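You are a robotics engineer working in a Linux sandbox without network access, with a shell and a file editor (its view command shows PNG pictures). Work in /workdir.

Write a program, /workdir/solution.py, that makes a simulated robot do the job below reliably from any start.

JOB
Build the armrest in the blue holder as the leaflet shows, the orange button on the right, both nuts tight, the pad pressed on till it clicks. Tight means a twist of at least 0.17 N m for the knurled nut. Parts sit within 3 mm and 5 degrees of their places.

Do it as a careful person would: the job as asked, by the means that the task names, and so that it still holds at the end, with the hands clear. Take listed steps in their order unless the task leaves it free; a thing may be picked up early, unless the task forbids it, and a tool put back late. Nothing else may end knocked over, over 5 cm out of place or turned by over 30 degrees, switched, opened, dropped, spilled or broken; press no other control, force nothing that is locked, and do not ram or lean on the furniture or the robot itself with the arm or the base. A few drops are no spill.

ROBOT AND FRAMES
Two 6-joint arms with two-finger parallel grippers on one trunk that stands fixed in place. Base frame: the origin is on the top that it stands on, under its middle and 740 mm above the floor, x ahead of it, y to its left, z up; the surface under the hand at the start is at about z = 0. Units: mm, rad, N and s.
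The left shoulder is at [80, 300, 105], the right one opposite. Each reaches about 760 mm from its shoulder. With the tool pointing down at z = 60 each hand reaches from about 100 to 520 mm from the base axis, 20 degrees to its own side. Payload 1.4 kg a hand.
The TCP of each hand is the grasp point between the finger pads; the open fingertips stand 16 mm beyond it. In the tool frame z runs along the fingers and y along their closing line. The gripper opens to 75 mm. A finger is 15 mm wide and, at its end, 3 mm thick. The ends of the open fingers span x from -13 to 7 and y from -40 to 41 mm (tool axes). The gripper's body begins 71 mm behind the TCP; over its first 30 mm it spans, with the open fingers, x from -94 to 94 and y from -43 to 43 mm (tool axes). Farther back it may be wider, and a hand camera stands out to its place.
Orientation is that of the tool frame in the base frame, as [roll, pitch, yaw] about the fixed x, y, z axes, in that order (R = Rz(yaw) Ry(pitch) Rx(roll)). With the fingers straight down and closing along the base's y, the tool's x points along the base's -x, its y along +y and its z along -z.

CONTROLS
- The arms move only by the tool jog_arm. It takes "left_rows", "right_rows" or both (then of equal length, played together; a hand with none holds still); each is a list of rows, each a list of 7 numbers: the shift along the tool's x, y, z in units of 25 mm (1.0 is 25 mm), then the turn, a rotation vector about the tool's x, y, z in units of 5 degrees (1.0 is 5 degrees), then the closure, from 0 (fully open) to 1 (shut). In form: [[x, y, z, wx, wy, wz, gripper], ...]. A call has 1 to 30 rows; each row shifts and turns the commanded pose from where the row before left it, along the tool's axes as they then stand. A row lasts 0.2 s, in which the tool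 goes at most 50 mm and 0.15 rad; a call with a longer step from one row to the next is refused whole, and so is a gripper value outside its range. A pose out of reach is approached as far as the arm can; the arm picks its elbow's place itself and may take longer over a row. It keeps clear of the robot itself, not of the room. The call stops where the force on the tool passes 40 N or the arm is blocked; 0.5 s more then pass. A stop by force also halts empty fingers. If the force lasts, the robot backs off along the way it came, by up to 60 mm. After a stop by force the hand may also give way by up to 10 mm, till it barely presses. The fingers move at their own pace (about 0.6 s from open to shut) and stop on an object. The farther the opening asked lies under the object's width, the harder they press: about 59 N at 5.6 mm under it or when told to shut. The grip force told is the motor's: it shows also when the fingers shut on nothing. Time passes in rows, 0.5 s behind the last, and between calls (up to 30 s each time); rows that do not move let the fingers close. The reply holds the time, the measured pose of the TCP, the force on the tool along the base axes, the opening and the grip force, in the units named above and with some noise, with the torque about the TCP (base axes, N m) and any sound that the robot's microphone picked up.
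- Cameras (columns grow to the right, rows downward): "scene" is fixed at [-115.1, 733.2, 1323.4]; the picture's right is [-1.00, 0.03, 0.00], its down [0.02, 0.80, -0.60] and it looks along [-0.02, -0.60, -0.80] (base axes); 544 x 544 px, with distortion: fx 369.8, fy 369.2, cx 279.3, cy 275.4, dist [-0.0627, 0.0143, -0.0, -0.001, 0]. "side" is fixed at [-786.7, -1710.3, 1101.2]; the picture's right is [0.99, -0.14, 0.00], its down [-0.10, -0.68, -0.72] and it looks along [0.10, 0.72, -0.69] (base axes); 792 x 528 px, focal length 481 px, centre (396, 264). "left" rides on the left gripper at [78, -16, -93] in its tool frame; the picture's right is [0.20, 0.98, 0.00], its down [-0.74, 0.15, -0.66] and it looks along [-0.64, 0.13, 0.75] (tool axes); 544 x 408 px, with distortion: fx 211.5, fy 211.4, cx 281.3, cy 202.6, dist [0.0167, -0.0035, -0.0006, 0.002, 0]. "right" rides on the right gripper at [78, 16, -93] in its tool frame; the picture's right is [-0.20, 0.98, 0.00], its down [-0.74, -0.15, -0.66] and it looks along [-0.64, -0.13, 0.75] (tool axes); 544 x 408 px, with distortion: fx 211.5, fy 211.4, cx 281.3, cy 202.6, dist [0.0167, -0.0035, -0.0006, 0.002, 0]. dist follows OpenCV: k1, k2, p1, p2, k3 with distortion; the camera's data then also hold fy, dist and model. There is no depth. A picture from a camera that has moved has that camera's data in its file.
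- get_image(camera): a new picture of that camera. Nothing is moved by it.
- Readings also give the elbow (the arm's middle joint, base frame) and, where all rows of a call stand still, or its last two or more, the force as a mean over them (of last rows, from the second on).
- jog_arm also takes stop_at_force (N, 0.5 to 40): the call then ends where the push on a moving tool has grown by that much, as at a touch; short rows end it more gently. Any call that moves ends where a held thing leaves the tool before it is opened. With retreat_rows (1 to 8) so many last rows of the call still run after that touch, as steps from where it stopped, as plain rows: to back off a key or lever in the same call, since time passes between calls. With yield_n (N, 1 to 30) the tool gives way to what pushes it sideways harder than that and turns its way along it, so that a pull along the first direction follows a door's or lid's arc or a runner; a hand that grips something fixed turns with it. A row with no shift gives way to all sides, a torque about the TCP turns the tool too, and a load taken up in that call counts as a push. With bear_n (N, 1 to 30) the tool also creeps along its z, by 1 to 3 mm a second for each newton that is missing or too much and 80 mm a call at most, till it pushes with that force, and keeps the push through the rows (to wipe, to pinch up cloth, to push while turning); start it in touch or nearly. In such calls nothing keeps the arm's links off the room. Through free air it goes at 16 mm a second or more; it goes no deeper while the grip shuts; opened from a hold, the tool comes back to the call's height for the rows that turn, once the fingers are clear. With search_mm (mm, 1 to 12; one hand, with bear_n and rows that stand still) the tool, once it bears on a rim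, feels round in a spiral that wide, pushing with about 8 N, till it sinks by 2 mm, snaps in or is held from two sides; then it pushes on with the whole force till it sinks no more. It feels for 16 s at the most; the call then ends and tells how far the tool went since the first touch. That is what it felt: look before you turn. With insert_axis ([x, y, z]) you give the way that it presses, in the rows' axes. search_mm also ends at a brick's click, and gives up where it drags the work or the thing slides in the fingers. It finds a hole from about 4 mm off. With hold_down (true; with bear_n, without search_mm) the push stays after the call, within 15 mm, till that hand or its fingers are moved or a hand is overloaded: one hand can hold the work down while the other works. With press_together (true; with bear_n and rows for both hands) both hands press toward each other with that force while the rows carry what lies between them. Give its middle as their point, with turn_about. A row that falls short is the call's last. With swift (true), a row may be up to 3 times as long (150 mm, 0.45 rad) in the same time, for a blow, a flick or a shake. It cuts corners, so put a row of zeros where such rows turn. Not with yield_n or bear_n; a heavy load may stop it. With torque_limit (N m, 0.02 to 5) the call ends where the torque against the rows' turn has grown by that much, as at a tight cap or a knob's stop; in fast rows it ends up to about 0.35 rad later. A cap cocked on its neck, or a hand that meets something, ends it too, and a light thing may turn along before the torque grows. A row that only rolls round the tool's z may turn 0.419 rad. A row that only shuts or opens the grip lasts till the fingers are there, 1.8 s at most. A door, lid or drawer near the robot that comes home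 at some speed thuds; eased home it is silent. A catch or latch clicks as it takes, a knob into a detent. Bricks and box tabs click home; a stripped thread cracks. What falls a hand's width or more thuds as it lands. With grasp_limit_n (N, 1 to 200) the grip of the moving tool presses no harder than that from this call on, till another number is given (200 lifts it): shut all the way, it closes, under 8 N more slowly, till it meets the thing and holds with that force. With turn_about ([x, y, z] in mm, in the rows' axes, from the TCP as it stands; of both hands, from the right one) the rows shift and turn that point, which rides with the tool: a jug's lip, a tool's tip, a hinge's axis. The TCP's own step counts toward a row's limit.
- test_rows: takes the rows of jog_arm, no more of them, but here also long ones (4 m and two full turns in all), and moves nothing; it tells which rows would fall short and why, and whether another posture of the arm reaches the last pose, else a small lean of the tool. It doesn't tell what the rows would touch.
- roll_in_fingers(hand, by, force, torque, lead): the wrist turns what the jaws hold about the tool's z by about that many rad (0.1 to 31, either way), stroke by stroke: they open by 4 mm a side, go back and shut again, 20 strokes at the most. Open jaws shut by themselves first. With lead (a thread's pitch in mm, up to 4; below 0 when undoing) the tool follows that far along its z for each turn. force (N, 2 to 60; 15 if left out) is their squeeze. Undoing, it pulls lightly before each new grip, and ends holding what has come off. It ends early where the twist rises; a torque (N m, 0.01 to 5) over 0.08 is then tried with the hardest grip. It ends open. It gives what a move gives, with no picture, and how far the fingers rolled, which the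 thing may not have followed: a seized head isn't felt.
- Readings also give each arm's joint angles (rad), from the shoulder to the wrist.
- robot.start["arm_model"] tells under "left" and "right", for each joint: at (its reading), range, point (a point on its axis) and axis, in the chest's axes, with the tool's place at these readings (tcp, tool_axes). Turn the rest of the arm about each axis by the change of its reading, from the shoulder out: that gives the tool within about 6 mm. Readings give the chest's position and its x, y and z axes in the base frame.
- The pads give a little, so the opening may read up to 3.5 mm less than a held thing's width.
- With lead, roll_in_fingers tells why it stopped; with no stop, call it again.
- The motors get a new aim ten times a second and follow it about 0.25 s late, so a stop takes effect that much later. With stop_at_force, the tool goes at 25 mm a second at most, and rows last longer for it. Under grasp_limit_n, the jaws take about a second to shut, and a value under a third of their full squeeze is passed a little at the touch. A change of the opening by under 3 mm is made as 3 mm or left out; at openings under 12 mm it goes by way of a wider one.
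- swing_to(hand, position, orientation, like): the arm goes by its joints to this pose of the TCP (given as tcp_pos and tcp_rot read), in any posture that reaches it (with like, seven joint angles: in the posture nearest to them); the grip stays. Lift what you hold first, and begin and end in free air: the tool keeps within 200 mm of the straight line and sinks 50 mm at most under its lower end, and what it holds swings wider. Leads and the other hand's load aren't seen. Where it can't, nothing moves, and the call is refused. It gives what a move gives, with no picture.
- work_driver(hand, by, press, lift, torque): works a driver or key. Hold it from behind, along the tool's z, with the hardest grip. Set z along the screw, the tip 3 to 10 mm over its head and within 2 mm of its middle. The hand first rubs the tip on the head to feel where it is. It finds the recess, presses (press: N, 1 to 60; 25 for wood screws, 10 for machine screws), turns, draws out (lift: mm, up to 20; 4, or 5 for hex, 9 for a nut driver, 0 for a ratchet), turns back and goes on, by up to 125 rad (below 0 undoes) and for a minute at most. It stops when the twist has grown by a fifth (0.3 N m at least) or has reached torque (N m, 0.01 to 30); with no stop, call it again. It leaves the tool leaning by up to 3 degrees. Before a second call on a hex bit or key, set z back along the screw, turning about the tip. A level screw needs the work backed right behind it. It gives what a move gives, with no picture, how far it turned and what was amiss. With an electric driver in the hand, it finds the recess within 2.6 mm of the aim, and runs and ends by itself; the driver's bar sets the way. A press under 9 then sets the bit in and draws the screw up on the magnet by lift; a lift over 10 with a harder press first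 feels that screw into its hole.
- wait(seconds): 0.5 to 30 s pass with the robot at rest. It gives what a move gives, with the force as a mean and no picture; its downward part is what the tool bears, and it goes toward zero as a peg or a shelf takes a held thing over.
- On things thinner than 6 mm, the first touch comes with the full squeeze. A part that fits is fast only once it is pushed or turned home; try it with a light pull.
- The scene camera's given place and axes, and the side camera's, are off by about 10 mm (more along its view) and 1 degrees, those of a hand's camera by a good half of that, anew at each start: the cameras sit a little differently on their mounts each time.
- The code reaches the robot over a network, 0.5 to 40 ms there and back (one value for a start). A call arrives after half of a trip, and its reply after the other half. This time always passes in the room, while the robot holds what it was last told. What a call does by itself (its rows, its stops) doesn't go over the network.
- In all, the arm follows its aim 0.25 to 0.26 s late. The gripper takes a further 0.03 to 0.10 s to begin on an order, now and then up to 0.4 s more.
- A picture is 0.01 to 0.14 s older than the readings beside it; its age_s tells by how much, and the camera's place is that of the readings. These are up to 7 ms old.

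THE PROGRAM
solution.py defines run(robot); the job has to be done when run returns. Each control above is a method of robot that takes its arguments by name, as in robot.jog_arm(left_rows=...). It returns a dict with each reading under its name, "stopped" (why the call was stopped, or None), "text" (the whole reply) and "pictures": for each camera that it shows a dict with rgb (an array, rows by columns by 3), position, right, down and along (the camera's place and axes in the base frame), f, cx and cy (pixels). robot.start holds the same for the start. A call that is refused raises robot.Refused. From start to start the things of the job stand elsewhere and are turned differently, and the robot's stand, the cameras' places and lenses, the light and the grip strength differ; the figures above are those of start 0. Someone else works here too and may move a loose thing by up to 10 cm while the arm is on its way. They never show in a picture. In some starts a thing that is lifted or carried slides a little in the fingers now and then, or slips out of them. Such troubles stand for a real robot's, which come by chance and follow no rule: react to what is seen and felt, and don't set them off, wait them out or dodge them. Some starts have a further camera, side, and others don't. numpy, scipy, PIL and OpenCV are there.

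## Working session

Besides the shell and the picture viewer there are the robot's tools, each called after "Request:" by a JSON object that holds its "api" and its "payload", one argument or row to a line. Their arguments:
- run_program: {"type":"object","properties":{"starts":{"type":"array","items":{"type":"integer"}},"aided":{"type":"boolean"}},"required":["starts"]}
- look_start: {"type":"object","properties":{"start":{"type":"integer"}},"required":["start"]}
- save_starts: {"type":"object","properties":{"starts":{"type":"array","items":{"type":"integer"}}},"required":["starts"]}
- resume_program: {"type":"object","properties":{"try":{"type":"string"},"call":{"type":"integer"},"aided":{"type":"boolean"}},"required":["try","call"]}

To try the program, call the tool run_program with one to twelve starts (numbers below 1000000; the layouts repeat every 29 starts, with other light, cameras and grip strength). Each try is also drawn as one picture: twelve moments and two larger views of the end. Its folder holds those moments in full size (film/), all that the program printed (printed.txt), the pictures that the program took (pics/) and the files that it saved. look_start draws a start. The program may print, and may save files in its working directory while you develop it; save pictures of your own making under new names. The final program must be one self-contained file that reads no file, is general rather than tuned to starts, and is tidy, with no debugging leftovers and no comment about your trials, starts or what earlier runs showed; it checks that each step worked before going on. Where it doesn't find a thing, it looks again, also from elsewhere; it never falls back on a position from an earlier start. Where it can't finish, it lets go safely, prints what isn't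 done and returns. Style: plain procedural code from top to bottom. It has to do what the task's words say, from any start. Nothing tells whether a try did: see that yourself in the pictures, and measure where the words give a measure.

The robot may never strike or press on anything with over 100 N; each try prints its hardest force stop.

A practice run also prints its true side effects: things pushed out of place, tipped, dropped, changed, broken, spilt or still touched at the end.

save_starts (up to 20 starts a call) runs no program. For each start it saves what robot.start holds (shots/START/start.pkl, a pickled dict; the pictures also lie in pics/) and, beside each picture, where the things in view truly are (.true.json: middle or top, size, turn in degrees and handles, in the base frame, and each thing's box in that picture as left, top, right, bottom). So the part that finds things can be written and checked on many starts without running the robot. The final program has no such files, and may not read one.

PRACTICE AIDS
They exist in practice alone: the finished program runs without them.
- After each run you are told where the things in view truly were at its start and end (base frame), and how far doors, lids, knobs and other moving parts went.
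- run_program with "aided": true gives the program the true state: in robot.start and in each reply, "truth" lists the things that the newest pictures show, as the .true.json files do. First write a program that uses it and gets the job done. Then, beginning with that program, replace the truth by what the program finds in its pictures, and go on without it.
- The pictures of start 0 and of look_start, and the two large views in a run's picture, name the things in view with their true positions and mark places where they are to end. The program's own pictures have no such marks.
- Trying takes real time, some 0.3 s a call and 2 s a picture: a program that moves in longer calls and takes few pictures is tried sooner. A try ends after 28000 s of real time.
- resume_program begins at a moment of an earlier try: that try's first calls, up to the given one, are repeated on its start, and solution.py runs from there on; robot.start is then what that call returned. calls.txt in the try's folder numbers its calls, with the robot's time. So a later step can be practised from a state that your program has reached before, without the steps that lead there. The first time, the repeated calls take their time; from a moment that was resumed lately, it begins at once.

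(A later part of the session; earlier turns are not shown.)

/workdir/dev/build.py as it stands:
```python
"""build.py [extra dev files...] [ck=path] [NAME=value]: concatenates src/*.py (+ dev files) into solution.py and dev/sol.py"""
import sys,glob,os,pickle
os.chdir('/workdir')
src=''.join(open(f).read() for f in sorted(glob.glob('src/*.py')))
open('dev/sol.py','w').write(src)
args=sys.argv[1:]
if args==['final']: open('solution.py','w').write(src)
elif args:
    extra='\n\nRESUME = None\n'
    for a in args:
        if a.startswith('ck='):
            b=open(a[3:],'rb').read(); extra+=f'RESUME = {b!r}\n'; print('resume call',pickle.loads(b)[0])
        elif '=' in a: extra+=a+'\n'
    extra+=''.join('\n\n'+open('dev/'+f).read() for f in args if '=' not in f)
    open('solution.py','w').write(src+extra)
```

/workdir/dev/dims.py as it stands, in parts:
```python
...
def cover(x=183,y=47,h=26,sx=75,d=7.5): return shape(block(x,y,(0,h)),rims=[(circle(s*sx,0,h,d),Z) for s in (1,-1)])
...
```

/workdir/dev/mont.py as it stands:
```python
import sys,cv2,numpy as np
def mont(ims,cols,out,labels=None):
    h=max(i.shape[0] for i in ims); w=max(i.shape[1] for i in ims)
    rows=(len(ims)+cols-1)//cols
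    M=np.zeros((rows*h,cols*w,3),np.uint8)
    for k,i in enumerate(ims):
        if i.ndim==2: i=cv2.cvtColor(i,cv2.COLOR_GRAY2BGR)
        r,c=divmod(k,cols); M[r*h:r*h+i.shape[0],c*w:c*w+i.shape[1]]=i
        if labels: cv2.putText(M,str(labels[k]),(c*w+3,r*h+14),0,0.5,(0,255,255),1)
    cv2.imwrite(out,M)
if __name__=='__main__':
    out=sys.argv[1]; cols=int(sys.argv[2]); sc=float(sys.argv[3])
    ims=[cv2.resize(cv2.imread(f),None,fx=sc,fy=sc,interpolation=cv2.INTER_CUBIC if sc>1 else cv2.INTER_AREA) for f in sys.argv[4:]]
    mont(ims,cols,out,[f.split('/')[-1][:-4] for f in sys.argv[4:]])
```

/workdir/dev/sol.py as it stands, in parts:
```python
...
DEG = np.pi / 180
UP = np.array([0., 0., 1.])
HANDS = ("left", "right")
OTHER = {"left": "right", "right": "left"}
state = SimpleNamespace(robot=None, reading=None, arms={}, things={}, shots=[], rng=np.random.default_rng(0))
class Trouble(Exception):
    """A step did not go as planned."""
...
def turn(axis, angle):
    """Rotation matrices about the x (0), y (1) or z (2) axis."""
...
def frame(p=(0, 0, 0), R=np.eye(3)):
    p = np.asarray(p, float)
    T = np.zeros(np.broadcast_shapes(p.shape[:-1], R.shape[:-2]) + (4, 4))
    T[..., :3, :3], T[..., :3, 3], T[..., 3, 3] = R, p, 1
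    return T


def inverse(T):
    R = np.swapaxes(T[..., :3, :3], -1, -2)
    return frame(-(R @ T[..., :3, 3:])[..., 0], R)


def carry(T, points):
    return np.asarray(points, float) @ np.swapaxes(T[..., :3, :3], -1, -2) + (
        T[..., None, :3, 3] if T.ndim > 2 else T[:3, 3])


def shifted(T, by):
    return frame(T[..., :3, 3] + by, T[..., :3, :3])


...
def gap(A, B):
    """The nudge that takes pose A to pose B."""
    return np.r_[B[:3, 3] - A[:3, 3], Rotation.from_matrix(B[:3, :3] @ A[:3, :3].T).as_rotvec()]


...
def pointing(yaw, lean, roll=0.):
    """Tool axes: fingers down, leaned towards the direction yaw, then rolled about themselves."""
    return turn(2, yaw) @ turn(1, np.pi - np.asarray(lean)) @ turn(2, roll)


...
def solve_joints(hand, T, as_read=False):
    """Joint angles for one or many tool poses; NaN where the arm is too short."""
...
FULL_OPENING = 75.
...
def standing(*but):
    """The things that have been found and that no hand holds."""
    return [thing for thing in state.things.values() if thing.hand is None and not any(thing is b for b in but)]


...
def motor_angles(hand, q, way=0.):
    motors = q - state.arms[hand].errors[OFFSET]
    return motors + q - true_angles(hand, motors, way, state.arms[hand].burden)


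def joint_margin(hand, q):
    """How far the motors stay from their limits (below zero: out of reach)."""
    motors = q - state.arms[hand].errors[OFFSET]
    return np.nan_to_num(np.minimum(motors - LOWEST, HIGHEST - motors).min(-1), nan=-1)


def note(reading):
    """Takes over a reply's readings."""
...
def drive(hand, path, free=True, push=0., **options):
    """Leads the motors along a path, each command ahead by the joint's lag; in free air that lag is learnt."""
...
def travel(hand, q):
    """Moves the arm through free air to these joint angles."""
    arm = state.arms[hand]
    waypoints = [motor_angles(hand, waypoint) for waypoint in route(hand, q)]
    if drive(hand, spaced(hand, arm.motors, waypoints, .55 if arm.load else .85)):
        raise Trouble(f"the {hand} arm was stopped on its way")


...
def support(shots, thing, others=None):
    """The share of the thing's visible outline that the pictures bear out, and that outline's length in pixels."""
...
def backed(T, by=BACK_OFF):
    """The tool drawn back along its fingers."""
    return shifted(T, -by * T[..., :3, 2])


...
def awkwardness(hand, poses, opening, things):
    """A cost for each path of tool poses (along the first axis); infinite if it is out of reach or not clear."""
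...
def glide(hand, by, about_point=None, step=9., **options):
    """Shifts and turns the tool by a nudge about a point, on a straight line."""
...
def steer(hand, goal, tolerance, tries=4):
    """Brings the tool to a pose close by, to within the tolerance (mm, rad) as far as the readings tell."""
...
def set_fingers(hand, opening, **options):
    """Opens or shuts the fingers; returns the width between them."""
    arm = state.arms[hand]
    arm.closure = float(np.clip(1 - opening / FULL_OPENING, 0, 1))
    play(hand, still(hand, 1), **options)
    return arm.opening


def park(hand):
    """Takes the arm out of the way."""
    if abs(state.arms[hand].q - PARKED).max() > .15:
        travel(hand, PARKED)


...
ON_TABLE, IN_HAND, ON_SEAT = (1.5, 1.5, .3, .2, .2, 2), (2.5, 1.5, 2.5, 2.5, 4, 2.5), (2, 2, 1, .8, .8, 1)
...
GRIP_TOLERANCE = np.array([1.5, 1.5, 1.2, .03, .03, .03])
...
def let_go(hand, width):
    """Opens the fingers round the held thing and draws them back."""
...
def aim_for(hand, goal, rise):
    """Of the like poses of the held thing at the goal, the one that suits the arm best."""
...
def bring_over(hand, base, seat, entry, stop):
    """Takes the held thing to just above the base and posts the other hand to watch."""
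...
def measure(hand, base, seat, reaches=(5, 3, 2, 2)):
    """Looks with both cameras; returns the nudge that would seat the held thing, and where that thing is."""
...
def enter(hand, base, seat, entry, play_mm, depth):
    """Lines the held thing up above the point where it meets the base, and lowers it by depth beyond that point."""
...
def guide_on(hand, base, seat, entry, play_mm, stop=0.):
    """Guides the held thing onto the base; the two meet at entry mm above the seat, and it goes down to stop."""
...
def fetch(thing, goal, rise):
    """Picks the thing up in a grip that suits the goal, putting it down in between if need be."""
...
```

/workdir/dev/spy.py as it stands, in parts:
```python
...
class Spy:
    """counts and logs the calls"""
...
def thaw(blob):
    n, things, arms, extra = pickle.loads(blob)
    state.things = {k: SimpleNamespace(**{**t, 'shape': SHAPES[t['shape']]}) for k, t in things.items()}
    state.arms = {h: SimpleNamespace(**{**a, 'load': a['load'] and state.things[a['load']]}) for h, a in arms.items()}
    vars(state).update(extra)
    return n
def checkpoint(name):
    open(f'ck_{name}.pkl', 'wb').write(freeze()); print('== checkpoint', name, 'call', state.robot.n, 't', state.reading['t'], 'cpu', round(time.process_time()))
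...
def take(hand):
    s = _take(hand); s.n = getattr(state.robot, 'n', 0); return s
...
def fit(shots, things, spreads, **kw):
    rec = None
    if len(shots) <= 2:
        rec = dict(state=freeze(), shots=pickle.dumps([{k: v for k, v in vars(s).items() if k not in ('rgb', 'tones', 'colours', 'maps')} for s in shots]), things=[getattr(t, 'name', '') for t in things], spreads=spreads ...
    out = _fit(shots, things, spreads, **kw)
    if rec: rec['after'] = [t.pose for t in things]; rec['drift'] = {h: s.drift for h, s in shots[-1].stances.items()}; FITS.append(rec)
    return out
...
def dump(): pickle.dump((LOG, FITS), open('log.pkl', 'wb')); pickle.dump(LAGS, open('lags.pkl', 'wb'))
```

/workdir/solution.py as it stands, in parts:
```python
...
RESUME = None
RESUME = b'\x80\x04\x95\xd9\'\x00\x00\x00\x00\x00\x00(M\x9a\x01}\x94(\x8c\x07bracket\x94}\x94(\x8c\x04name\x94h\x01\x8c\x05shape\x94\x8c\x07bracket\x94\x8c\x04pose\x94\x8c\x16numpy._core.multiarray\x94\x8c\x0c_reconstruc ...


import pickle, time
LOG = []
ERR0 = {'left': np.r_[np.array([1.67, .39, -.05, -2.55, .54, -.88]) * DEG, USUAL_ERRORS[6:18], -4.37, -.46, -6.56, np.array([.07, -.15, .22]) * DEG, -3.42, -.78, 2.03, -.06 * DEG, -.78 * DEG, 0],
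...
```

```bash
cd /workdir; cut -c1-220 runs/023_start0/printed.txt
```

```text
hold [[-0.81 -0.07  0.59 -7.28]
 [-0.05  1.    0.04 -1.44]
 [-0.59  0.01 -0.81 17.17]
 [ 0.    0.    0.    1.  ]]
free [  -0.67    0.51    3.84   -1.78    1.73 -125.35] [  0.83 236.65] 331
   twist None 83.5 miss [-1.61  0.83  0.22 -0.13  0.12 -0.5 ] W [ 2.35 -0.78  1.67 -0.15  0.56  0.43] [-4.7, -1.0, -5.5] [-0.05, -0.1, -0.08] 33.3 332
   grip 21.2
   twist None -83.4 miss [-0.34  0.14  0.14  0.13  0.23  0.62] W [ 0.44  1.23  1.26 -0.35  0.26 -0.29] [-0.2, -5.6, -6.6] [0.04, 0.0, 0.09] 21.2 335
free [  -0.87    0.53    3.68   -2.09    1.55 -124.91] [  0.82 238.39] 338
   twist None 83.6 miss [-0.33  1.8   0.6   0.24 -0.12 -0.41] W [ 2.55  0.02  2.91 -0.53  0.69  0.48] [-4.4, -0.3, -4.3] [-0.03, -0.11, -0.08] 33.1 339
   grip 21.5
   twist None -83.2 miss [-0.79  0.09 -0.34  0.08  0.06  0.8 ] W [ 1.65  3.61  5.04 -1.05  1.   -0.64] [-0.7, -5.0, -4.0] [0.03, 0.1, 0.08] 21.5 342
free [  -1.1     0.51    3.57   -2.22    1.49 -124.95] [  0.8  227.04] 345
   twist None 83.6 miss [-0.78  1.4   0.67  0.11  0.05 -0.37] W [ 1.6  -0.19  1.17 -0.23  0.39  0.32] [-4.3, -1.3, -6.3] [-0.01, -0.08, -0.05] 33.6 346
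   grip 21.8
   twist None -82.9 miss [-0.99  0.23 -0.27  0.06  0.05  1.11] W [ 1.27  4.49  5.81 -1.26  1.05 -0.81] [-0.3, -5.5, -2.9] [0.01, 0.14, 0.1] 21.8 349
free [  -1.28    0.43    3.38   -2.53    1.36 -124.78] [  0.82 222.84] 352
   twist None 83.7 miss [-0.53  0.55  0.43  0.02  0.23 -0.3 ] W [-0.66  0.36 -0.74 -0.03 -0.17 -0.  ] [-3.7, 0.2, -4.1] [-0.04, -0.07, -0.11] 32.8 353
   grip 21.5
   twist None -83.2 miss [-0.55  0.3   0.37 -0.02  0.25  0.82] W [ 0.2  -0.39 -0.51  0.08 -0.02 -0.13] [-1.6, -5.1, -3.2] [-0.02, -0.04, 0.1] 21.5 355
free [  -1.13    0.45    3.15   -2.59    1.3  -124.87] [  0.81 232.44] 358
   twist None 83.3 miss [-0.95  0.33  0.65 -0.   -0.19 -0.67] W [ 4.61  0.79  4.6  -0.88  1.23  0.74] [-5.3, -0.7, -5.9] [-0.02, -0.08, -0.1] 32.5 359
   grip 21.2
   twist None -83.0 miss [-0.48  0.71 -0.11 -0.06  0.33  1.02] W [-0.76  0.29 -0.07 -0.09 -0.15 -0.26] [-0.6, -5.4, -3.3] [0.0, 0.07, 0.11] 21.2 365
free [  -1.17    0.6     2.88   -2.58    1.35 -125.  ] [  0.83 220.3 ] 368
   twist None 83.6 miss [ 0.87  0.45 -0.86 -0.13  0.24 -0.39] W [-1.6   0.56 -0.41 -0.07 -0.33 -0.08] [-5.3, -0.7, -5.0] [0.0, -0.11, -0.1] 33.1 369
   grip 21.5
   twist None -83.5 miss [ 0.29  0.25 -0.17  0.    0.21  0.53] W [-0.29 -0.28 -0.12  0.05 -0.06 -0.11] [0.0, -5.3, -4.6] [0.03, 0.02, 0.1] 21.5 372
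free [  -1.14    0.46    2.57   -2.63    1.32 -124.89] [  0.84 226.7 ] 375
   twist None 83.6 miss [ 0.54  0.54 -0.32  0.14  0.27 -0.4 ] W [-0.66  1.48  0.89 -0.47 -0.08  0.04] [-5.3, -1.1, -6.0] [0.01, -0.1, -0.06] 33.3 376
   grip 21.8
   twist None -83.2 miss [-0.28  0.12  0.04  0.23  0.17  0.83] W [ 0.58  2.95  3.6  -0.84  0.62 -0.57] [0.3, -4.6, -4.8] [0.02, 0.02, 0.1] 21.8 378
free [  -1.08    0.45    2.4    -2.66    1.3  -124.75] [  0.83 212.92] 381
   twist None 83.7 miss [-0.05  0.75 -0.37 -0.    0.14 -0.28] W [-0.28  0.33  0.51 -0.18 -0.02  0.07] [-5.6, -1.6, -6.3] [-0.03, -0.1, -0.09] 32.8 382
   grip 21.8
   twist None -83.4 miss [ 0.2   0.25 -0.41 -0.21  0.5   0.59] W [-1.62 -1.36 -2.45  0.4  -0.64  0.04] [0.1, -4.9, -4.1] [0.03, 0.01, 0.1] 21.8 386
free [  -1.48    0.48    2.34   -3.12    1.03 -124.6 ] [  0.83 223.09] 389
   twist None 83.7 miss [-0.11 -0.38 -1.04 -0.23  0.16 -0.28] W [ 0.17  1.18  1.56 -0.41  0.11  0.11] [-5.1, -0.9, -5.7] [0.0, -0.08, -0.09] 32.8 390
   grip 21.5
   twist None -83.1 miss [-0.45 -0.2  -0.12 -0.04  0.24  0.9 ] W [ 0.43  2.    2.22 -0.55  0.42 -0.44] [-0.1, -5.1, -4.9] [-0.01, 0.07, 0.11] 21.5 393
free [  -1.27    0.43    1.99   -3.08    0.97 -124.74] [  0.83 213.45] 396
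   twist None 83.4 miss [ 0.48  0.88 -0.87 -0.2   0.09 -0.58] W [ 0.57 -0.36  1.2  -0.12  0.18  0.25] [-4.0, -0.8, -5.7] [-0.02, -0.11, -0.1] 33.3 397
   grip 21.2
   twist None -83.2 miss [ 0.06 -0.3  -0.12 -0.18  0.34  0.75] W [-1.08  0.26 -0.41 -0.04 -0.24 -0.2 ] [-0.4, -5.7, 0.1] [0.07, -0.01, 0.12] 21.2 400
free [  -1.57    0.62    1.87   -3.11    0.97 -124.6 ] [  0.81 218.2 ] 403
   twist None 83.8 miss [-0.69  1.85  0.64 -0.01 -0.08 -0.22] W [ 0.07 -1.75 -1.08  0.42 -0.04  0.1 ] [-4.9, -0.6, -6.2] [0.0, -0.08, -0.09] 33.1 404
   grip 21.5
   twist None -83.4 miss [-1.19  0.46 -0.06 -0.16  0.24  0.57] W [ 0.77 -1.43 -0.98  0.32 -0.02  0.08] [-1.7, -6.3, -3.0] [0.01, 0.06, 0.13] 21.5 407
free [  -1.47    0.4     1.65   -3.09    0.96 -124.9 ] [  0.82 214.02] 410
   twist None 83.4 miss [ 1.16  0.7  -0.43 -0.22  0.27 -0.62] W [-3.01 -1.44 -3.18  0.67 -0.75 -0.22] [-6.0, -0.8, -5.6] [-0.02, -0.12, -0.08] 33.6 411
   grip 21.8
   twist None -83.5 miss [ 0.54  0.28 -0.25 -0.28  0.44  0.52] W [-1.67 -2.87 -3.85  0.79 -0.83  0.22] [-0.4, -5.1, -5.9] [0.05, 0.01, 0.16] 21.8 414
```

```bash
cd /workdir; python - <<'E'
import pickle
L,F=pickle.load(open('runs/023_start0/log.pkl','rb'))
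open('runs/023_start0/ck_last.pkl','wb').write(F[-1]['state'])
E
sed -i 's/g\[2\] < 1.2/g[2] < .8/; s/g\[2\] > 1.2/g[2] > .8/' dev/x_nut2.py
python dev/build.py lib.py spy.py x_nut2.py ck=runs/023_start0/ck_last.pkl
```

```text
resume call 410
```

Request:
{"api": "resume_program", "payload": {
  "try": "023_start0",
  "call": 410,
  "aided": true
}}

```text
start 0: the program ran to its end; ended at 602 s after 91 calls; force stops 0; side effects: none; picture: runs/024_start0/film.png
truly, at the start (base frame, mm): arm bracket middle [119.0, 5.0, 83.0], turned 143.0 degrees; guide sleeve middle [244.0, 309.0, 20.0], turned -43.0 degrees; arm column middle [459.0, 91.0, 68.0], turned 111.0 degrees; height button middle [197.0, -182.0, 19.0], turned 134.0 degrees; button spring middle [463.0, -51.0, 6.0], turned -73.0 degrees; head cover middle [330.0, -275.0, 13.0], turned -97.0 degrees; knurled nut middle [79.0, -160.0, 6.0], turned -83.0 degrees; knurled nut middle [168.0, -373.0, 6.0], turned 104.0 degrees; arm pad middle [432.0, -257.0, 16.0], turned -85.0 degrees; column stand middle [366.0, 300.0, 16.0], turned -90.0 degrees; fittings board middle [256.0, -230.0, 6.0], turned -90.0 degrees; leaflet middle [612.0, -284.0, 133.0], turned -92.0 degrees
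truly, at the end (base frame, mm): arm bracket middle [335.0, 0.0, 95.0], turned -91.0 degrees; guide sleeve middle [277.0, 1.0, 80.0], turned -90.0 degrees; arm column middle [277.0, 0.0, 168.0], turned -90.0 degrees; height button middle [277.0, -46.0, 197.0], turned -154.0 degrees; head cover middle [277.0, 1.0, 211.0], turned -90.0 degrees; knurled nut middle [79.0, -160.0, 6.0], turned -83.0 degrees; knurled nut middle [277.0, -75.0, 229.0], turned -165.0 degrees; arm pad middle [432.0, -257.0, 16.0], turned -85.0 degrees; fittings board middle [256.0, -230.0, 6.0], turned -90.0 degrees; column stand middle [366.0, 300.0, 16.0], turned -90.0 degrees; leaflet middle [612.0, -284.0, 133.0], turned -92.0 degrees
 [  0.75 203.1 ] 478
== checkpoint nut_low10 call 478 t 574.5 cpu 2
   twist None 83.5 miss [ 0.2   0.73 -0.2  -0.06  0.13 -0.51] W [ 0.59  0.07  0.88 -0.2   0.18  0.21] [-4.4, 0.0, -5.5] [0.0, -0.11, -0.11] 33.3 479
   grip 21.2
   step None miss [-3.83 -0.02 -0.15  0.13 -0.36  2.32] W [ 3.61  1.29  3.71 -0.69  0.96 -0.06] [4.3, 0.7, 5.1] [-0.2, -0.11, 0.48] 21.2 481
   step None miss [-4.4   0.56  0.03 -0.48 -0.28  3.49] W [-1.55  0.19 -2.93  0.52 -0.55 -0.78] [5.1, 0.5, 4.5] [-0.1, 0.06, 0.7] 21.2 482
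   step None miss [-3.43  1.71  0.19 -0.03 -0.25  2.74] W [ 1.17  1.46  1.82 -0.47  0.43 -0.42] [3.9, 1.4, 2.9] [-0.06, 0.05, 0.44] 21.8 483
   step None miss [-3.02  2.62  0.06  0.05  0.15  2.69] W [-0.71  0.64  0.07 -0.14 -0.14 -0.51] [-0.8, -4.9, -4.3] [0.02, 0.09, 0.46] 21.2 484
   step None miss [-1.85  3.12  0.42 -0.59  0.11  3.62] W [-2.97 -1.   -3.44  0.55 -0.93 -0.61] [0.3, -4.1, -5.0] [0.08, 0.04, 0.65] 21.5 485
   step None miss [-0.41  3.08  0.36  0.03 -0.06  1.58] W [-0.39 -0.45 -0.11  0.06 -0.02 -0.27] [0.4, -4.4, -5.6] [-0.02, -0.01, 0.27] 21.5 486
   step None miss [ 0.    3.23  0.45 -0.6  -0.13  2.69] W [-1.05 -0.11  0.1   0.01  0.01 -0.58] [1.3, -5.2, -6.0] [0.09, 0.12, 0.67] 21.2 487
free [  -3.67    0.47   -0.38   -3.34    0.94 -125.89] [  0.85 192.15] 490
== checkpoint nut_low11 call 490 t 587.6 cpu 2
   twist None 83.5 miss [-0.42  1.13 -0.75 -0.06  0.02 -0.47] W [ 3.46  0.31  4.27 -0.72  0.93  0.6 ] [-5.0, -0.9, -5.7] [0.02, -0.07, -0.09] 33.1 491
   grip 21.8
   step None miss [-3.59 -0.21 -0.17  0.18  0.49  1.3 ] W [ 0.85  0.58  0.4  -0.16  0.1  -0.2 ] [4.4, 0.3, 4.9] [-0.05, 0.1, 0.31] 21.5 494
   step None miss [-3.73  1.35 -0.03 -0.18  0.11  2.82] W [-2.15 -0.19 -3.2   0.54 -0.74 -0.69] [3.9, 0.9, 4.8] [-0.14, 0.12, 0.52] 21.2 495
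   step None miss [-4.54  1.97 -0.24 -0.53 -0.2   3.74] W [ 0.24 -0.17 -0.8   0.23 -0.02 -0.56] [4.4, 1.0, 3.6] [-0.11, 0.14, 0.72] 21.5 496
   step None miss [-3.27  2.61 -0.08 -0.17  0.13  2.93] W [-0.68 -0.11 -0.63  0.1  -0.2  -0.49] [-0.9, -3.7, -5.3] [-0.05, 0.15, 0.48] 21.8 497
   step None miss [-0.39  3.82  0.05  0.04  0.12  2.29] W [-2.31 -0.65 -1.56  0.24 -0.6  -0.41] [0.2, -4.5, -5.5] [0.12, 0.07, 0.49] 21.2 498
   step None miss [-2.82  3.02  0.09 -0.27  0.56  3.56] W [-1.6   2.13  0.86 -0.52 -0.12 -0.9 ] [1.2, -5.4, -5.0] [0.18, 0.12, 0.68] 21.5 499
   step None miss [-0.66  2.66  0.21 -0.13  0.28  1.4 ] W [-1.32 -2.4  -2.97  0.59 -0.62  0.01] [0.5, -4.2, -6.3] [0.02, 0.04, 0.29] 21.5 500
```

```bash
cd /workdir; cut -c1-200 runs/024_start0/printed.txt | grep -v "twist None [0-9]"
```

```text
hold [[-0.81 -0.07  0.59 -5.09]
 [-0.06  1.    0.03 -2.6 ]
 [-0.59 -0.01 -0.81 17.51]
 [ 0.    0.    0.    1.  ]]
free [  -1.6     0.45    1.7    -3.11    1.01 -124.86] [  0.8  211.14] 412
   grip 21.8
   twist None -83.2 miss [-0.56  1.52 -0.01 -0.    0.38  0.81] W [-0.14 -2.67 -2.68  0.64 -0.39  0.15] [-0.5, -5.1, -4.1] [0.02, 0.05, 0.1] 21.8 415
free [  -1.68    0.5     1.63   -3.27    0.95 -124.73] [  0.81 218.14] 418
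   grip 21.5
   twist None -83.2 miss [-0.16  0.83 -0.26 -0.01  0.25  0.78] W [ 0.25 -0.08  0.47 -0.05  0.1  -0.19] [-0.2, -4.7, -4.8] [0.01, 0.06, 0.13] 21.5 422
free [  -2.18    0.65    1.47   -3.23    0.95 -125.17] [  0.77 207.84] 425
   grip 21.2
   twist None -83.0 miss [-0.84  1.18 -0.27  0.08  0.32  0.95] W [ 0.87  0.6   1.4  -0.25  0.35 -0.29] [-0.6, -5.3, -2.7] [0.04, 0.07, 0.08] 21.2 429
free [  -2.      0.75    1.41   -3.11    1.03 -125.17] [  0.78 199.22] 432
   grip 21.5
   twist None -83.1 miss [-0.65  1.28 -0.55 -0.18  0.34  0.95] W [ 0.64 -1.1  -0.56  0.22  0.05 -0.07] [-0.5, -4.4, -4.7] [0.01, 0.05, 0.11] 21.5 435
free [  -2.35    0.7     1.49   -3.26    0.99 -125.22] [  0.77 199.92] 438
   grip 21.8
   twist None -83.4 miss [ 0.12  0.54 -0.22  0.18  0.54  0.59] W [-1.68 -0.81 -1.71  0.21 -0.58 -0.06] [-0.6, -4.9, -3.1] [0.04, 0.03, 0.15] 21.8 441
free [  -2.08    0.75    1.48   -3.3     0.97 -125.38] [  0.73 204.6 ] 444
   grip 21.5
   twist None -83.3 miss [ 0.42  1.45 -0.19  0.11  0.29  0.7 ] W [-0.9  -1.58 -1.61  0.36 -0.38  0.  ] [-0.6, -5.3, -5.3] [0.03, 0.07, 0.13] 21.5 448
free [  -2.38    0.79    1.57   -3.33    0.98 -125.5 ] [  0.74 196.7 ] 451
   grip 21.2
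   twist None -83.3 miss [-0.84  1.03 -0.67 -0.12  0.26  0.7 ] W [ 1.35 -0.79  0.36  0.11  0.3  -0.06] [-0.3, -5.4, -4.5] [0.07, 0.07, 0.1] 21.2 454
free [  -2.56    0.77    1.43   -3.34    1.02 -125.6 ] [  0.74 204.36] 457
   grip 21.8
   twist None -83.5 miss [-0.33  0.59 -0.37  0.01  0.31  0.52] W [ 0.2  -0.76 -0.27  0.13 -0.04 -0.04] [-1.0, -4.3, 0.1] [0.05, 0.08, 0.14] 21.5 461
free [  -2.7     0.86    1.33   -3.37    1.01 -125.7 ] [  0.72 190.96] 464
   grip 21.8
   twist None -83.4 miss [ 0.03  0.61 -0.31 -0.13  0.36  0.58] W [-0.58 -1.88 -1.94  0.47 -0.38  0.1 ] [-0.3, -4.3, -4.5] [0.01, 0.04, 0.13] 21.8 468
free [  -2.89    0.79    1.4    -3.45    0.97 -125.81] [  0.71 200.29] 471
   grip 21.5
   twist None -82.2 miss [-2.27  2.04  0.57 -0.16  0.61  1.76] W [-0.06 -3.5  -3.95  0.86 -0.56  0.11] [-0.2, -4.9, -5.0] [0.05, 0.05, 0.29] 21.2 475
free [  -3.74    0.5     0.76   -3.39    0.98 -125.84] [  0.75 203.1 ] 478
== checkpoint nut_low10 call 478 t 574.5 cpu 2
   grip 21.2
   step None miss [-3.83 -0.02 -0.15  0.13 -0.36  2.32] W [ 3.61  1.29  3.71 -0.69  0.96 -0.06] [4.3, 0.7, 5.1] [-0.2, -0.11, 0.48] 21.2 481
   step None miss [-4.4   0.56  0.03 -0.48 -0.28  3.49] W [-1.55  0.19 -2.93  0.52 -0.55 -0.78] [5.1, 0.5, 4.5] [-0.1, 0.06, 0.7] 21.2 482
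   step None miss [-3.43  1.71  0.19 -0.03 -0.25  2.74] W [ 1.17  1.46  1.82 -0.47  0.43 -0.42] [3.9, 1.4, 2.9] [-0.06, 0.05, 0.44] 21.8 483
   step None miss [-3.02  2.62  0.06  0.05  0.15  2.69] W [-0.71  0.64  0.07 -0.14 -0.14 -0.51] [-0.8, -4.9, -4.3] [0.02, 0.09, 0.46] 21.2 484
   step None miss [-1.85  3.12  0.42 -0.59  0.11  3.62] W [-2.97 -1.   -3.44  0.55 -0.93 -0.61] [0.3, -4.1, -5.0] [0.08, 0.04, 0.65] 21.5 485
   step None miss [-0.41  3.08  0.36  0.03 -0.06  1.58] W [-0.39 -0.45 -0.11  0.06 -0.02 -0.27] [0.4, -4.4, -5.6] [-0.02, -0.01, 0.27] 21.5 486
   step None miss [ 0.    3.23  0.45 -0.6  -0.13  2.69] W [-1.05 -0.11  0.1   0.01  0.01 -0.58] [1.3, -5.2, -6.0] [0.09, 0.12, 0.67] 21.2 487
free [  -3.67    0.47   -0.38   -3.34    0.94 -125.89] [  0.85 192.15] 490
== checkpoint nut_low11 call 490 t 587.6 cpu 2
   grip 21.8
   step None miss [-3.59 -0.21 -0.17  0.18  0.49  1.3 ] W [ 0.85  0.58  0.4  -0.16  0.1  -0.2 ] [4.4, 0.3, 4.9] [-0.05, 0.1, 0.31] 21.5 494
   step None miss [-3.73  1.35 -0.03 -0.18  0.11  2.82] W [-2.15 -0.19 -3.2   0.54 -0.74 -0.69] [3.9, 0.9, 4.8] [-0.14, 0.12, 0.52] 21.2 495
   step None miss [-4.54  1.97 -0.24 -0.53 -0.2   3.74] W [ 0.24 -0.17 -0.8   0.23 -0.02 -0.56] [4.4, 1.0, 3.6] [-0.11, 0.14, 0.72] 21.5 496
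   step None miss [-3.27  2.61 -0.08 -0.17  0.13  2.93] W [-0.68 -0.11 -0.63  0.1  -0.2  -0.49] [-0.9, -3.7, -5.3] [-0.05, 0.15, 0.48] 21.8 497
   step None miss [-0.39  3.82  0.05  0.04  0.12  2.29] W [-2.31 -0.65 -1.56  0.24 -0.6  -0.41] [0.2, -4.5, -5.5] [0.12, 0.07, 0.49] 21.2 498
   step None miss [-2.82  3.02  0.09 -0.27  0.56  3.56] W [-1.6   2.13  0.86 -0.52 -0.12 -0.9 ] [1.2, -5.4, -5.0] [0.18, 0.12, 0.68] 21.5 499
   step None miss [-0.66  2.66  0.21 -0.13  0.28  1.4 ] W [-1.32 -2.4  -2.97  0.59 -0.62  0.01] [0.5, -4.2, -6.3] [0.02, 0.04, 0.29] 21.5 500
```

```bash
cd /workdir/dev; python - <<'E'
import pickle,glob,collections,re
c=collections.Counter()
for f in glob.glob('../runs/0[12][0-9]_start0/log.pkl'):
    try: L=pickle.load(open(f,'rb'))[0]
    except Exception: continue
    if not isinstance(L,list): continue
    for x in L:
        if 'r' in x and 'text' in x['r']:
            for l in x['r']['text'].split('\n'):
                if not l.startswith(('t:','left_','right_','chest','left joints','right joints')): c[re.sub(r'[-\d.]+','#',l)[:150]]+=1
            c[str(sorted(k for k in x['r'] if not k.startswith(('left','right'))))]+=1
for k,v in c.most_common(30): print(v,k)
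E
cat > t.py <<'E'
exec(open('replay.py').read().split("if __name__")[0])
exec(open('x_nut.py').read().split("def run")[0])
thaw(open('../runs/024_start0/ck_nut_low11.pkl','rb').read())
col=state.things['column']
for dy in (0,120,170):
  for hand in HANDS:
    for x in (75,-75):
        out=[]
        for lean in (30,38,45,52,60,70):
            R=pointing(0,lean*DEG); hold=frame((0,0,8.5)-R@(-1,0,11.5),R)
            things=[SimpleNamespace(shape=t.shape,pose=shifted(t.pose,(0,dy,0))) for n,t in state.things.items() if n in('column','cover','bracket','holder')]
            pose=shifted(col.pose,(0,dy,0))@frame((x,0,124))
            angles = np.arange(72) * 5 * DEG
            tools = pose @ frame(R=turn(2, -angles)) @ hold
            ok = np.isfinite(awkwardness(hand, np.array([tools, shifted(tools, UP * 7)]), 33, things))
            run = np.argmin(np.array([np.roll(ok, -i) for i in range(60)]), 0)
            out.append(int((run.max()-1)*5))
        print(dy,hand,x,out)
E
python t.py
```

```text
469 ['chest axes', 'chest position', 'stopped', 't', 'text', 'truth']
414 taken
342 ['stopped', 'taken', 'text', 'truth']
72 ['stopped', 'taken', 'text']
68 ['chest axes', 'chest position', 'stopped', 't', 'text']
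2 stops so far: #
1 stopped in row # (left hand): the arm was blocked; the commanded pose is now the measured one
1 ['chest axes', 'chest position', 'stopped', 'stopped in row 9 (left hand)', 'stops so far', 't', 'text', 'truth']
1 ['chest axes', 'chest position', 'stopped', 'stops so far', 't', 'text', 'truth']
1 right hand out of reach, approached as far as the arm can: row # (row #: the arm would meet the robot's body; short by # mm and # rad)
0 left 75 [0, 75, 75, 70, 70, 75]
0 left -75 [65, 90, 105, 110, 115, 110]
0 right 75 [85, 95, 105, 115, 115, 110]
0 right -75 [40, 85, 75, 70, 70, 70]
120 left 75 [65, 95, 90, 85, 80, 80]
120 left -75 [50, 75, 85, 90, 95, 95]
120 right 75 [60, 90, 110, 120, 120, 120]
120 right -75 [-5, -5, 30, 45, 50, 60]
170 left 75 [65, 90, 95, 85, 85, 85]
170 left -75 [40, 70, 80, 85, 85, 85]
170 right 75 [15, 80, 100, 115, 120, 120]
170 right -75 [-5, -5, -5, 15, 35, 50]
```

```bash
cd /workdir; cat > src/j_nuts.py <<'E'


# ---------------------------------------------------------------- tightening a nut

PITCH, THREAD_LENGTH, NUT_OPENING = 1., 6., 34.
FIRM_TWIST = .27


def plan_strokes(nut):
    """The hand and the hold, and the headings between which it can turn the nut farthest in one stroke."""
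    headings, best = -np.arange(72) * 5 * DEG, SimpleNamespace(sweep=30 * DEG, hand=None)
    for hand, lean in itertools.product(HANDS, (38, 45, 52, 60)):
        R = pointing(0, lean * DEG)
        hold = frame(9 * UP - R @ (-1, 0, 11.5), R)
        tools = frame(nut.pose[:3, 3], turn(2, headings)) @ hold
        paths = np.array([tools, shifted(tools, -THREAD_LENGTH * UP), backed(tools, 25)])
        able = np.isfinite(awkwardness(hand, paths, NUT_OPENING, standing(nut)))
        runs = np.argmin([np.roll(able, -i) for i in range(60)], 0)
        sweep = (runs.max() - 1) * 5 * DEG
        if sweep > best.sweep + 3 * DEG:
            best = SimpleNamespace(hand=hand, hold=hold, first=headings[runs.argmax()], sweep=sweep)
    if best.hand is None:
        raise Trouble("no hand can turn the nut")
    return best


def stroke(plan, centre, first, last, sink=0.):
    """Turns the hand about the nut between two shares of its sweep; returns the twist that the motors feel."""
    shares = np.linspace(first, last, int(abs(last - first) * plan.sweep / .12) + 2)[1:]
    places = centre - sink * UP * np.linspace(0, 1, len(shares) + 1)[1:, None]
    q = solve_joints(plan.hand, frame(places, turn(2, plan.first - shares * plan.sweep)) @ plan.hold)
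    if joint_margin(plan.hand, q).min() < 0 or drive(plan.hand, motor_angles(plan.hand, q), free=last < first):
        raise Trouble("the hand was stopped while turning the nut")
    return state.reading[plan.hand + "_ft_torque"][2]


def tighten(nut):
    """Runs the nut down its stud stroke by stroke until it resists firmly."""
    plan = plan_strokes(nut)
    hand, arm = plan.hand, state.arms[plan.hand]
    start = frame(R=turn(2, plan.first)) @ plan.hold
    park(OTHER[hand])
    arm.closure = 1 - NUT_OPENING / FULL_OPENING
    travel(hand, solve_joints(hand, backed(shifted(start, nut.pose[:3, 3]), 25)))
    fit([take(hand)], [nut], [(1.5, 1.5, .7, .5, .5, .1)])
    centre, turns, twists, near_end = nut.pose[:3, 3], 0., [], False
    for _ in range(int(10 * 2 * np.pi / plan.sweep)):
        steer(hand, shifted(start, centre), GRIP_TOLERANCE * 1.2)
        if not 18.5 < set_fingers(hand, 0) < 24:
            raise Trouble("the nut is not between the fingers")
        sink = PITCH * plan.sweep / (2 * np.pi) * (turns < THREAD_LENGTH / PITCH)
        shares = np.linspace(0, 1, 8 if near_end else 2)
        firm = False
        for first, last in zip(shares, shares[1:]):
            twists.append(stroke(plan, centre, first, last, sink + (turns < .7)))
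            extra = twists[-1] - np.median(twists[:8])
            firm = near_end and extra > FIRM_TWIST
            if firm:
                break
        across = arm.pose[:3, 1] * (1, 1, 0)
        centre = centre - sink * UP + .5 * across * ((carry(arm.pose @ inverse(plan.hold), np.zeros(3)) - centre) @ across)
        turns += last * plan.sweep / (2 * np.pi)
        near_end = extra > .09 or turns > THREAD_LENGTH / PITCH + .3
        print("  stroke", round(turns, 2), twists[-1], arm.opening, centre, state.robot.n)
        set_fingers(hand, NUT_OPENING)
        if firm:
            break
        stroke(plan, centre, 1, 0)
    glide(hand, gap(arm.pose, backed(arm.pose, 25)), step=14)
    nut.pose = frame(centre)
    if not firm:
        raise Trouble("the nut does not get tight")
E
cat > dev/x_nut3.py <<'E'
def run(robot):
    state.robot = Spy(robot)
    state.robot.n = thaw(RESUME); note(robot.start)
    try:
        col = state.things['column']; cover = state.things['cover']; pad = state.things['pad']
        if STAGE < 1:
            set_fingers('right', 40); glide('right', gap(state.arms['right'].pose, backed(state.arms['right'].pose, 25)))
            shots = [take(h) for h in HANDS]
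            cover.pose = col.pose @ frame((0, 0, 98)); state.things['nut2'].pose = col.pose @ frame((75, 0, 124))
            fit(shots, [cover, col], [ON_SEAT, ON_SEAT])
            nut = state.things['nut']; seat = frame((-75, 0, 124))
            move = fetch(nut, shifted(col.pose @ seat, UP * 6), 17)
            guide_on(move.hand, col, seat, 11, .7, 6)
            let_go(move.hand, move.width)
            shots = [take(h) for h in HANDS]
            nut.pose = col.pose @ shifted(seat, UP * 6)
            fit(shots, [nut, col], [(2, 2, 2, 1, 1, 1), ON_SEAT])
            print('  seated', gap(col.pose @ seat, nut.pose), np.array(support(shots, nut)))
            checkpoint('nut_loose')
        if STAGE < 2:
            tighten(state.things['nut'])
            checkpoint('nuts')
        seat = frame((0, 0, 10))
        move = state.move = fetch(pad, cover.pose @ seat, 39)
        checkpoint('pad_held')
        seat = inverse(cover.pose) @ aim_for(move.hand, cover.pose @ seat, 39)
        bring_over(move.hand, cover, seat, 27, 0)
        checkpoint('pad_over')
        enter(move.hand, cover, seat, 27, 1., 5)
        for k in range(7):
            error, point = measure(move.hand, cover, seat)
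            print(state.reading[move.hand + '_ft_force'])
            glide(move.hand, np.r_[error[:2], -4.5, error[3:]], point, step=5, free=False)
        checkpoint('pad_down')
        let_go(move.hand, move.width)
        shots = [take(h) for h in HANDS]
        fit(shots, [pad, cover], [(2, 2, 5, 1, 1, 1), ON_SEAT])
        print('  seated', gap(cover.pose @ seat, pad.pose), np.array(support(shots, pad)))
        checkpoint('pad_loose')
    except Exception: traceback.print_exc(file=__import__('sys').stdout)
    finally: dump()
E
python dev/build.py lib.py spy.py x_nut3.py STAGE=0 ck=runs/024_start0/ck_nut_low11.pkl
```

```text
resume call 490
```

Request:
{"api": "resume_program", "payload": {
  "try": "024_start0",
  "call": 490,
  "aided": true
}}

```text
start 0: the program ran to its end; ended at 630 s after 49 calls; force stops 0; side effects: none; picture: runs/025_start0/film.png
truly, at the start (base frame, mm): arm bracket middle [119.0, 5.0, 83.0], turned 143.0 degrees; guide sleeve middle [244.0, 309.0, 20.0], turned -43.0 degrees; arm column middle [459.0, 91.0, 68.0], turned 111.0 degrees; height button middle [197.0, -182.0, 19.0], turned 134.0 degrees; button spring middle [463.0, -51.0, 6.0], turned -73.0 degrees; head cover middle [330.0, -275.0, 13.0], turned -97.0 degrees; knurled nut middle [79.0, -160.0, 6.0], turned -83.0 degrees; knurled nut middle [168.0, -373.0, 6.0], turned 104.0 degrees; arm pad middle [432.0, -257.0, 16.0], turned -85.0 degrees; column stand middle [366.0, 300.0, 16.0], turned -90.0 degrees; fittings board middle [256.0, -230.0, 6.0], turned -90.0 degrees; leaflet middle [612.0, -284.0, 133.0], turned -92.0 degrees
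truly, at the end (base frame, mm): arm bracket middle [335.0, 0.0, 95.0], turned -91.0 degrees; guide sleeve middle [277.0, 1.0, 80.0], turned -90.0 degrees; arm column middle [277.0, 0.0, 168.0], turned -91.0 degrees; height button middle [276.0, -46.0, 198.0], turned -155.0 degrees; head cover middle [277.0, 1.0, 211.0], turned -91.0 degrees; knurled nut middle [278.0, 75.0, 235.0], turned -3.0 degrees; knurled nut middle [275.0, -75.0, 229.0], turned -153.0 degrees; arm pad middle [432.0, -257.0, 16.0], turned -85.0 degrees; column stand middle [366.0, 300.0, 16.0], turned -90.0 degrees; fittings board middle [256.0, -230.0, 6.0], turned -90.0 degrees
move nut left 4.1 21.8 None [-0.67  0.   -0.74]
  pick nut [  0.89 109.7 ] [  74.41 -159.77    0.48]
  pick nut [  0.83 120.1 ] [  73.49 -159.69    0.56]
  width 21.2 [ 0.31 -0.51 -1.75  0.    0.01  0.01]
  in hand 0.9354255950054234 [-0.72  0.1  -0.08  0.44  0.06 -0.39] [0.08 1.14]
  guide nut [  1.   -0.1 -23.3  -0.3  -1.1  -1.7] [[0.92, 0.93], [0.87, 0.94]] 511
  guide nut [  1.6  -0.2 -23.3  -0.4  -1.1  -2.1] [[0.92, 0.91], [0.87, 0.95]] 513
  guide nut [  1.3  -0.9 -14.8  -0.6   0.   -1.5] [[0.92, 0.92], [0.84, 0.93]] 516
  guide nut [  0.3   0.5 -15.8  -0.3   0.5  -1.6] [[0.93, 0.93], [0.85, 0.94]] 519
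  guide nut [-0.2  0.2 -9.8 -0.1  0.6 -2.2] [[0.88, 0.87], [0.83, 0.94]] 522
  guide nut [ -1.1   1.6 -12.5  -0.3   0.4  -2.5] [[0.89, 0.89], [0.84, 0.94]] 525
  guide nut [ -0.    0.7 -15.6  -0.4   0.6  -2.3] [[0.92, 0.93], [0.85, 0.95]] 528
  guide nut [ 0.8 -0.2 -7.6 -0.8 -0.3 -3.1] [[0.84, 0.89], [0.86, 0.95]] 531
  guide nut [ 1.1  0.2 -6.5 -1.3 -0.2  0.3] [[0.82, 0.77], [0.87, 0.95]] 534
  seated [ 0.44  0.12  5.66 -0.    0.   -0.01] [  0.88 162.15]
== checkpoint nut_loose call 539 t 630.0 cpu 3
Traceback (most recent call last):
  File "solution.py", line 1419, in run
    tighten(state.things['nut'])
    ~~~~~~~^^^^^^^^^^^^^^^^^^^^^
  File "solution.py", line 1264, in tighten
    plan = plan_strokes(nut)
  File "solution.py", line 1248, in plan_strokes
    raise Trouble("no hand can turn the nut")
<run_path>.Trouble: no hand can turn the nut
```

```bash
cd /workdir; cut -c1-200 runs/025_start0/printed.txt | head -50
```

```text
move nut left 4.1 21.8 None [-0.67  0.   -0.74]
  pick nut [  0.89 109.7 ] [  74.41 -159.77    0.48]
  pick nut [  0.83 120.1 ] [  73.49 -159.69    0.56]
  width 21.2 [ 0.31 -0.51 -1.75  0.    0.01  0.01]
  in hand 0.9354255950054234 [-0.72  0.1  -0.08  0.44  0.06 -0.39] [0.08 1.14]
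  guide nut [  1.   -0.1 -23.3  -0.3  -1.1  -1.7] [[0.92, 0.93], [0.87, 0.94]] 511
  guide nut [  1.6  -0.2 -23.3  -0.4  -1.1  -2.1] [[0.92, 0.91], [0.87, 0.95]] 513
  guide nut [  1.3  -0.9 -14.8  -0.6   0.   -1.5] [[0.92, 0.92], [0.84, 0.93]] 516
  guide nut [  0.3   0.5 -15.8  -0.3   0.5  -1.6] [[0.93, 0.93], [0.85, 0.94]] 519
  guide nut [-0.2  0.2 -9.8 -0.1  0.6 -2.2] [[0.88, 0.87], [0.83, 0.94]] 522
  guide nut [ -1.1   1.6 -12.5  -0.3   0.4  -2.5] [[0.89, 0.89], [0.84, 0.94]] 525
  guide nut [ -0.    0.7 -15.6  -0.4   0.6  -2.3] [[0.92, 0.93], [0.85, 0.95]] 528
  guide nut [ 0.8 -0.2 -7.6 -0.8 -0.3 -3.1] [[0.84, 0.89], [0.86, 0.95]] 531
  guide nut [ 1.1  0.2 -6.5 -1.3 -0.2  0.3] [[0.82, 0.77], [0.87, 0.95]] 534
  seated [ 0.44  0.12  5.66 -0.    0.   -0.01] [  0.88 162.15]
== checkpoint nut_loose call 539 t 630.0 cpu 3
Traceback (most recent call last):
  File "solution.py", line 1419, in run
    tighten(state.things['nut'])
    ~~~~~~~^^^^^^^^^^^^^^^^^^^^^
  File "solution.py", line 1264, in tighten
    plan = plan_strokes(nut)
  File "solution.py", line 1248, in plan_strokes
    raise Trouble("no hand can turn the nut")
<run_path>.Trouble: no hand can turn the nut
```

```bash
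cd /workdir/dev; cat > t.py <<'E'
exec(open('replay.py').read().split("if __name__")[0])
thaw(open('../runs/025_start0/ck_nut_loose.pkl','rb').read())
for n,t in state.things.items(): print(n,t.pose[:3,3],t.pose[:3,2],t.hand)
E
python t.py; python replay.py 25
```

```text
bracket [275.59  -4.69  11.29] [ 0.01 -0.    1.  ] None
sleeve [275.83  -4.89  59.81] [ 0.01 -0.    1.  ] None
column [276.79  -4.86  99.17] [-0.  0.  1.] None
button [275.18 -51.02 177.2 ] [ 0.01 -0.01  1.  ] None
spring [274.5  -51.1  207.11] [ 0.01 -0.01  1.  ] None
cover [277.82  -4.76 198.09] [ 0. -0.  1.] None
nut [281.12  70.33 228.73] [-0.    0.01  1.  ] None
nut2 [274.84 -80.55 224.34] [ 0.02 -0.    1.  ] None
pad [ 425.3  -265.89    0.5 ] [0. 0. 1.] None
stand [372.99 292.57   0.5 ] [0. 0. 1.] None
board [ 250.02 -234.58    2.  ] [0. 0. 1.] None
leaflet [ 614.59 -297.29    0.5 ] [0. 0. 1.] None
holder [275.08  -5.01  -0.66] [ 0.01 -0.    1.  ] None
[(494, 'cover'), (497, 'nut'), (499, 'nut'), (506, 'nut'), (511, 'nut'), (513, 'nut'), (516, 'nut'), (519, 'nut'), (522, 'nut'), (525, 'nut'), (528, 'nut'), (531, 'nut'), (534, 'nut'), (539, 'nut')]
```

```bash
cd /workdir; python - <<'E'
p='src/j_nuts.py'; s=open(p).read()
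s=s.replace('''def plan_strokes(nut):''','''def plan_strokes(nut, place):''').replace("tools = frame(nut.pose[:3, 3], turn(2, headings)) @ plan.hold","X")
s=s.replace('''        tools = frame(nut.pose[:3, 3], turn(2, headings)) @ hold
        paths = np.array([tools, shifted(tools, -THREAD_LENGTH * UP), backed(tools, 25)])''','''        tools = frame(place + UP * (THREAD_LENGTH + 1), turn(2, headings)) @ hold
        paths = np.array([tools, shifted(tools, -THREAD_LENGTH * UP), backed(tools, 25)])''')
s=s.replace("def tighten(nut):","def tighten(nut, place):").replace("plan_strokes(nut)\n","plan_strokes(nut, place)\n")
open(p,'w').write(s)
p='dev/x_nut3.py'; s=open(p).read()
s=s.replace("tighten(state.things['nut'])","tighten(state.things['nut'], carry(cover.pose, (-75, 0, 26)))")
open(p,'w').write(s)
E
python dev/build.py lib.py spy.py x_nut3.py STAGE=1 ck=runs/025_start0/ck_nut_loose.pkl
```

```text
resume call 539
```

Request:
{"api": "resume_program", "payload": {
  "try": "025_start0",
  "call": 539,
  "aided": true
}}

```text
start 0: the program ran to its end; ended at 896 s after 143 calls; force stops 0; side effects: none; picture: runs/026_start0/film.png
truly, at the start (base frame, mm): arm bracket middle [119.0, 5.0, 83.0], turned 143.0 degrees; guide sleeve middle [244.0, 309.0, 20.0], turned -43.0 degrees; arm column middle [459.0, 91.0, 68.0], turned 111.0 degrees; height button middle [197.0, -182.0, 19.0], turned 134.0 degrees; button spring middle [463.0, -51.0, 6.0], turned -73.0 degrees; head cover middle [330.0, -275.0, 13.0], turned -97.0 degrees; knurled nut middle [79.0, -160.0, 6.0], turned -83.0 degrees; knurled nut middle [168.0, -373.0, 6.0], turned 104.0 degrees; arm pad middle [432.0, -257.0, 16.0], turned -85.0 degrees; column stand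 middle [366.0, 300.0, 16.0], turned -90.0 degrees; fittings board middle [256.0, -230.0, 6.0], turned -90.0 degrees; leaflet middle [612.0, -284.0, 133.0], turned -92.0 degrees
truly, at the end (base frame, mm): arm bracket middle [335.0, 0.0, 95.0], turned -91.0 degrees; guide sleeve middle [276.0, 0.0, 80.0], turned -91.0 degrees; arm column middle [276.0, 1.0, 168.0], turned -91.0 degrees; head cover middle [276.0, 1.0, 211.0], turned -92.0 degrees; arm pad middle [276.0, 2.0, 234.0], turned -92.0 degrees; fittings board middle [256.0, -230.0, 6.0], turned -90.0 degrees; column stand middle [366.0, 300.0, 16.0], turned -90.0 degrees
278.76  70.56 228.25] 557
  stroke 1.39 0.09 21.2 [278.42  70.59 227.97] 561
  stroke 1.67 0.12 21.5 [278.07  70.62 227.69] 565
  stroke 1.94 0.13 21.5 [278.53  70.58 227.42] 569
  stroke 2.22 0.14 21.2 [278.56  70.58 227.14] 573
  stroke 2.5 0.11 21.5 [278.35  70.59 226.86] 577
  stroke 2.78 0.13 21.8 [278.24  70.6  226.58] 581
  stroke 3.06 0.13 21.2 [278.15  70.61 226.3 ] 585
  stroke 3.33 0.14 21.5 [277.88  70.63 226.03] 589
  stroke 3.61 0.13 21.8 [278.25  70.6  225.75] 593
  stroke 3.89 0.1 21.5 [278.34  70.59 225.47] 597
  stroke 4.17 0.1 21.2 [277.86  70.63 225.19] 601
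  stroke 4.44 0.11 21.8 [277.77  70.64 224.92] 605
  stroke 4.72 0.11 21.5 [277.56  70.66 224.64] 609
  stroke 5.0 0.1 21.2 [277.72  70.64 224.36] 613
  stroke 5.28 0.13 21.5 [277.78  70.64 224.08] 617
  stroke 5.56 0.14 21.5 [277.77  70.64 223.8 ] 621
  stroke 5.83 0.15 21.2 [277.75  70.64 223.53] 625
  stroke 6.11 0.62 21.2 [279.06  70.57 223.25] 629
  stroke 6.15 0.7 21.2 [279.2   71.64 223.25] 633
== checkpoint nuts call 635 t 856.0 cpu 2
move pad right 4.1 58 None [-0.59  0.   -0.81]
  pick pad [  0.95 359.86] [ 424.37 -265.22    0.19]
  pick pad [  0.94 345.76] [ 424.01 -265.43   -0.11]
  width 57.7 [ 0.77  1.32  0.05 -0.    0.    0.  ]
  in hand 0.8923406534989842 [ 0.64 -0.34  1.38 -0.45  0.11  0.11] [0.06 1.24]
== checkpoint pad_held call 645 t 872.2 cpu 2
  guide pad [ -0.5   0.6 -40.5  -0.    0.6   0.2] [[0.95, 0.84], [0.92, 0.0]] 650
== checkpoint pad_over call 650 t 884.2 cpu 3
  guide pad [ -0.2   0.8 -40.3  -0.    0.6   0.2] [[0.94, 0.85], [0.91, 0.0]] 652
  guide pad [ -0.6   0.5 -28.3   1.   -0.5   0.2] [[0.97, 0.87], [0.91, 0.0]] 655
  guide pad [  1.4  -0.4 -22.3   0.1  -1.3  -0. ] [[0.95, 0.85], [0.6, 0.0]] 658
[4.0, 5.2, 4.9]
  guide pad [  0.4   0.8 -18.8  -0.2  -0.3  -0.3] [[0.96, 0.85], [0.79, 0.0]] 661
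[4.7, 3.8, 3.9]
  guide pad [ -0.3   0.4 -17.9  -0.7   0.1   0. ] [[0.98, 0.86], [0.88, 0.0]] 664
[4.2, 0.8, 1.9]
  guide pad [  0.7   0.2 -13.3   0.   -0.4   0.2] [[0.98, 0.86], [0.91, 0.0]] 667
[1.5, -0.1, 3.0]
  guide pad [  0.7  -0.1 -14.3  -0.8   0.5   0.1] [[0.98, 0.85], [0.91, 0.0]] 670
[4.7, 2.0, 5.7]
  guide pad [  0.4  -0.3 -14.3  -0.8   0.4   0.1] [[0.98, 0.85], [0.91, 0.0]] 673
[-1.3, -4.4, -5.8]
  guide pad [  0.5  -0.2 -14.4  -0.8   0.5   0.1] [[0.98, 0.86], [0.91, 0.0]] 676
[-2.5, -4.1, -5.0]
== checkpoint pad_down call 677 t 893.2 cpu 4
  seated [-0.47  0.24 12.72 -0.    0.01 -0.  ] [  0.97 615.13]
== checkpoint pad_loose call 682 t 896.4 cpu 4
```

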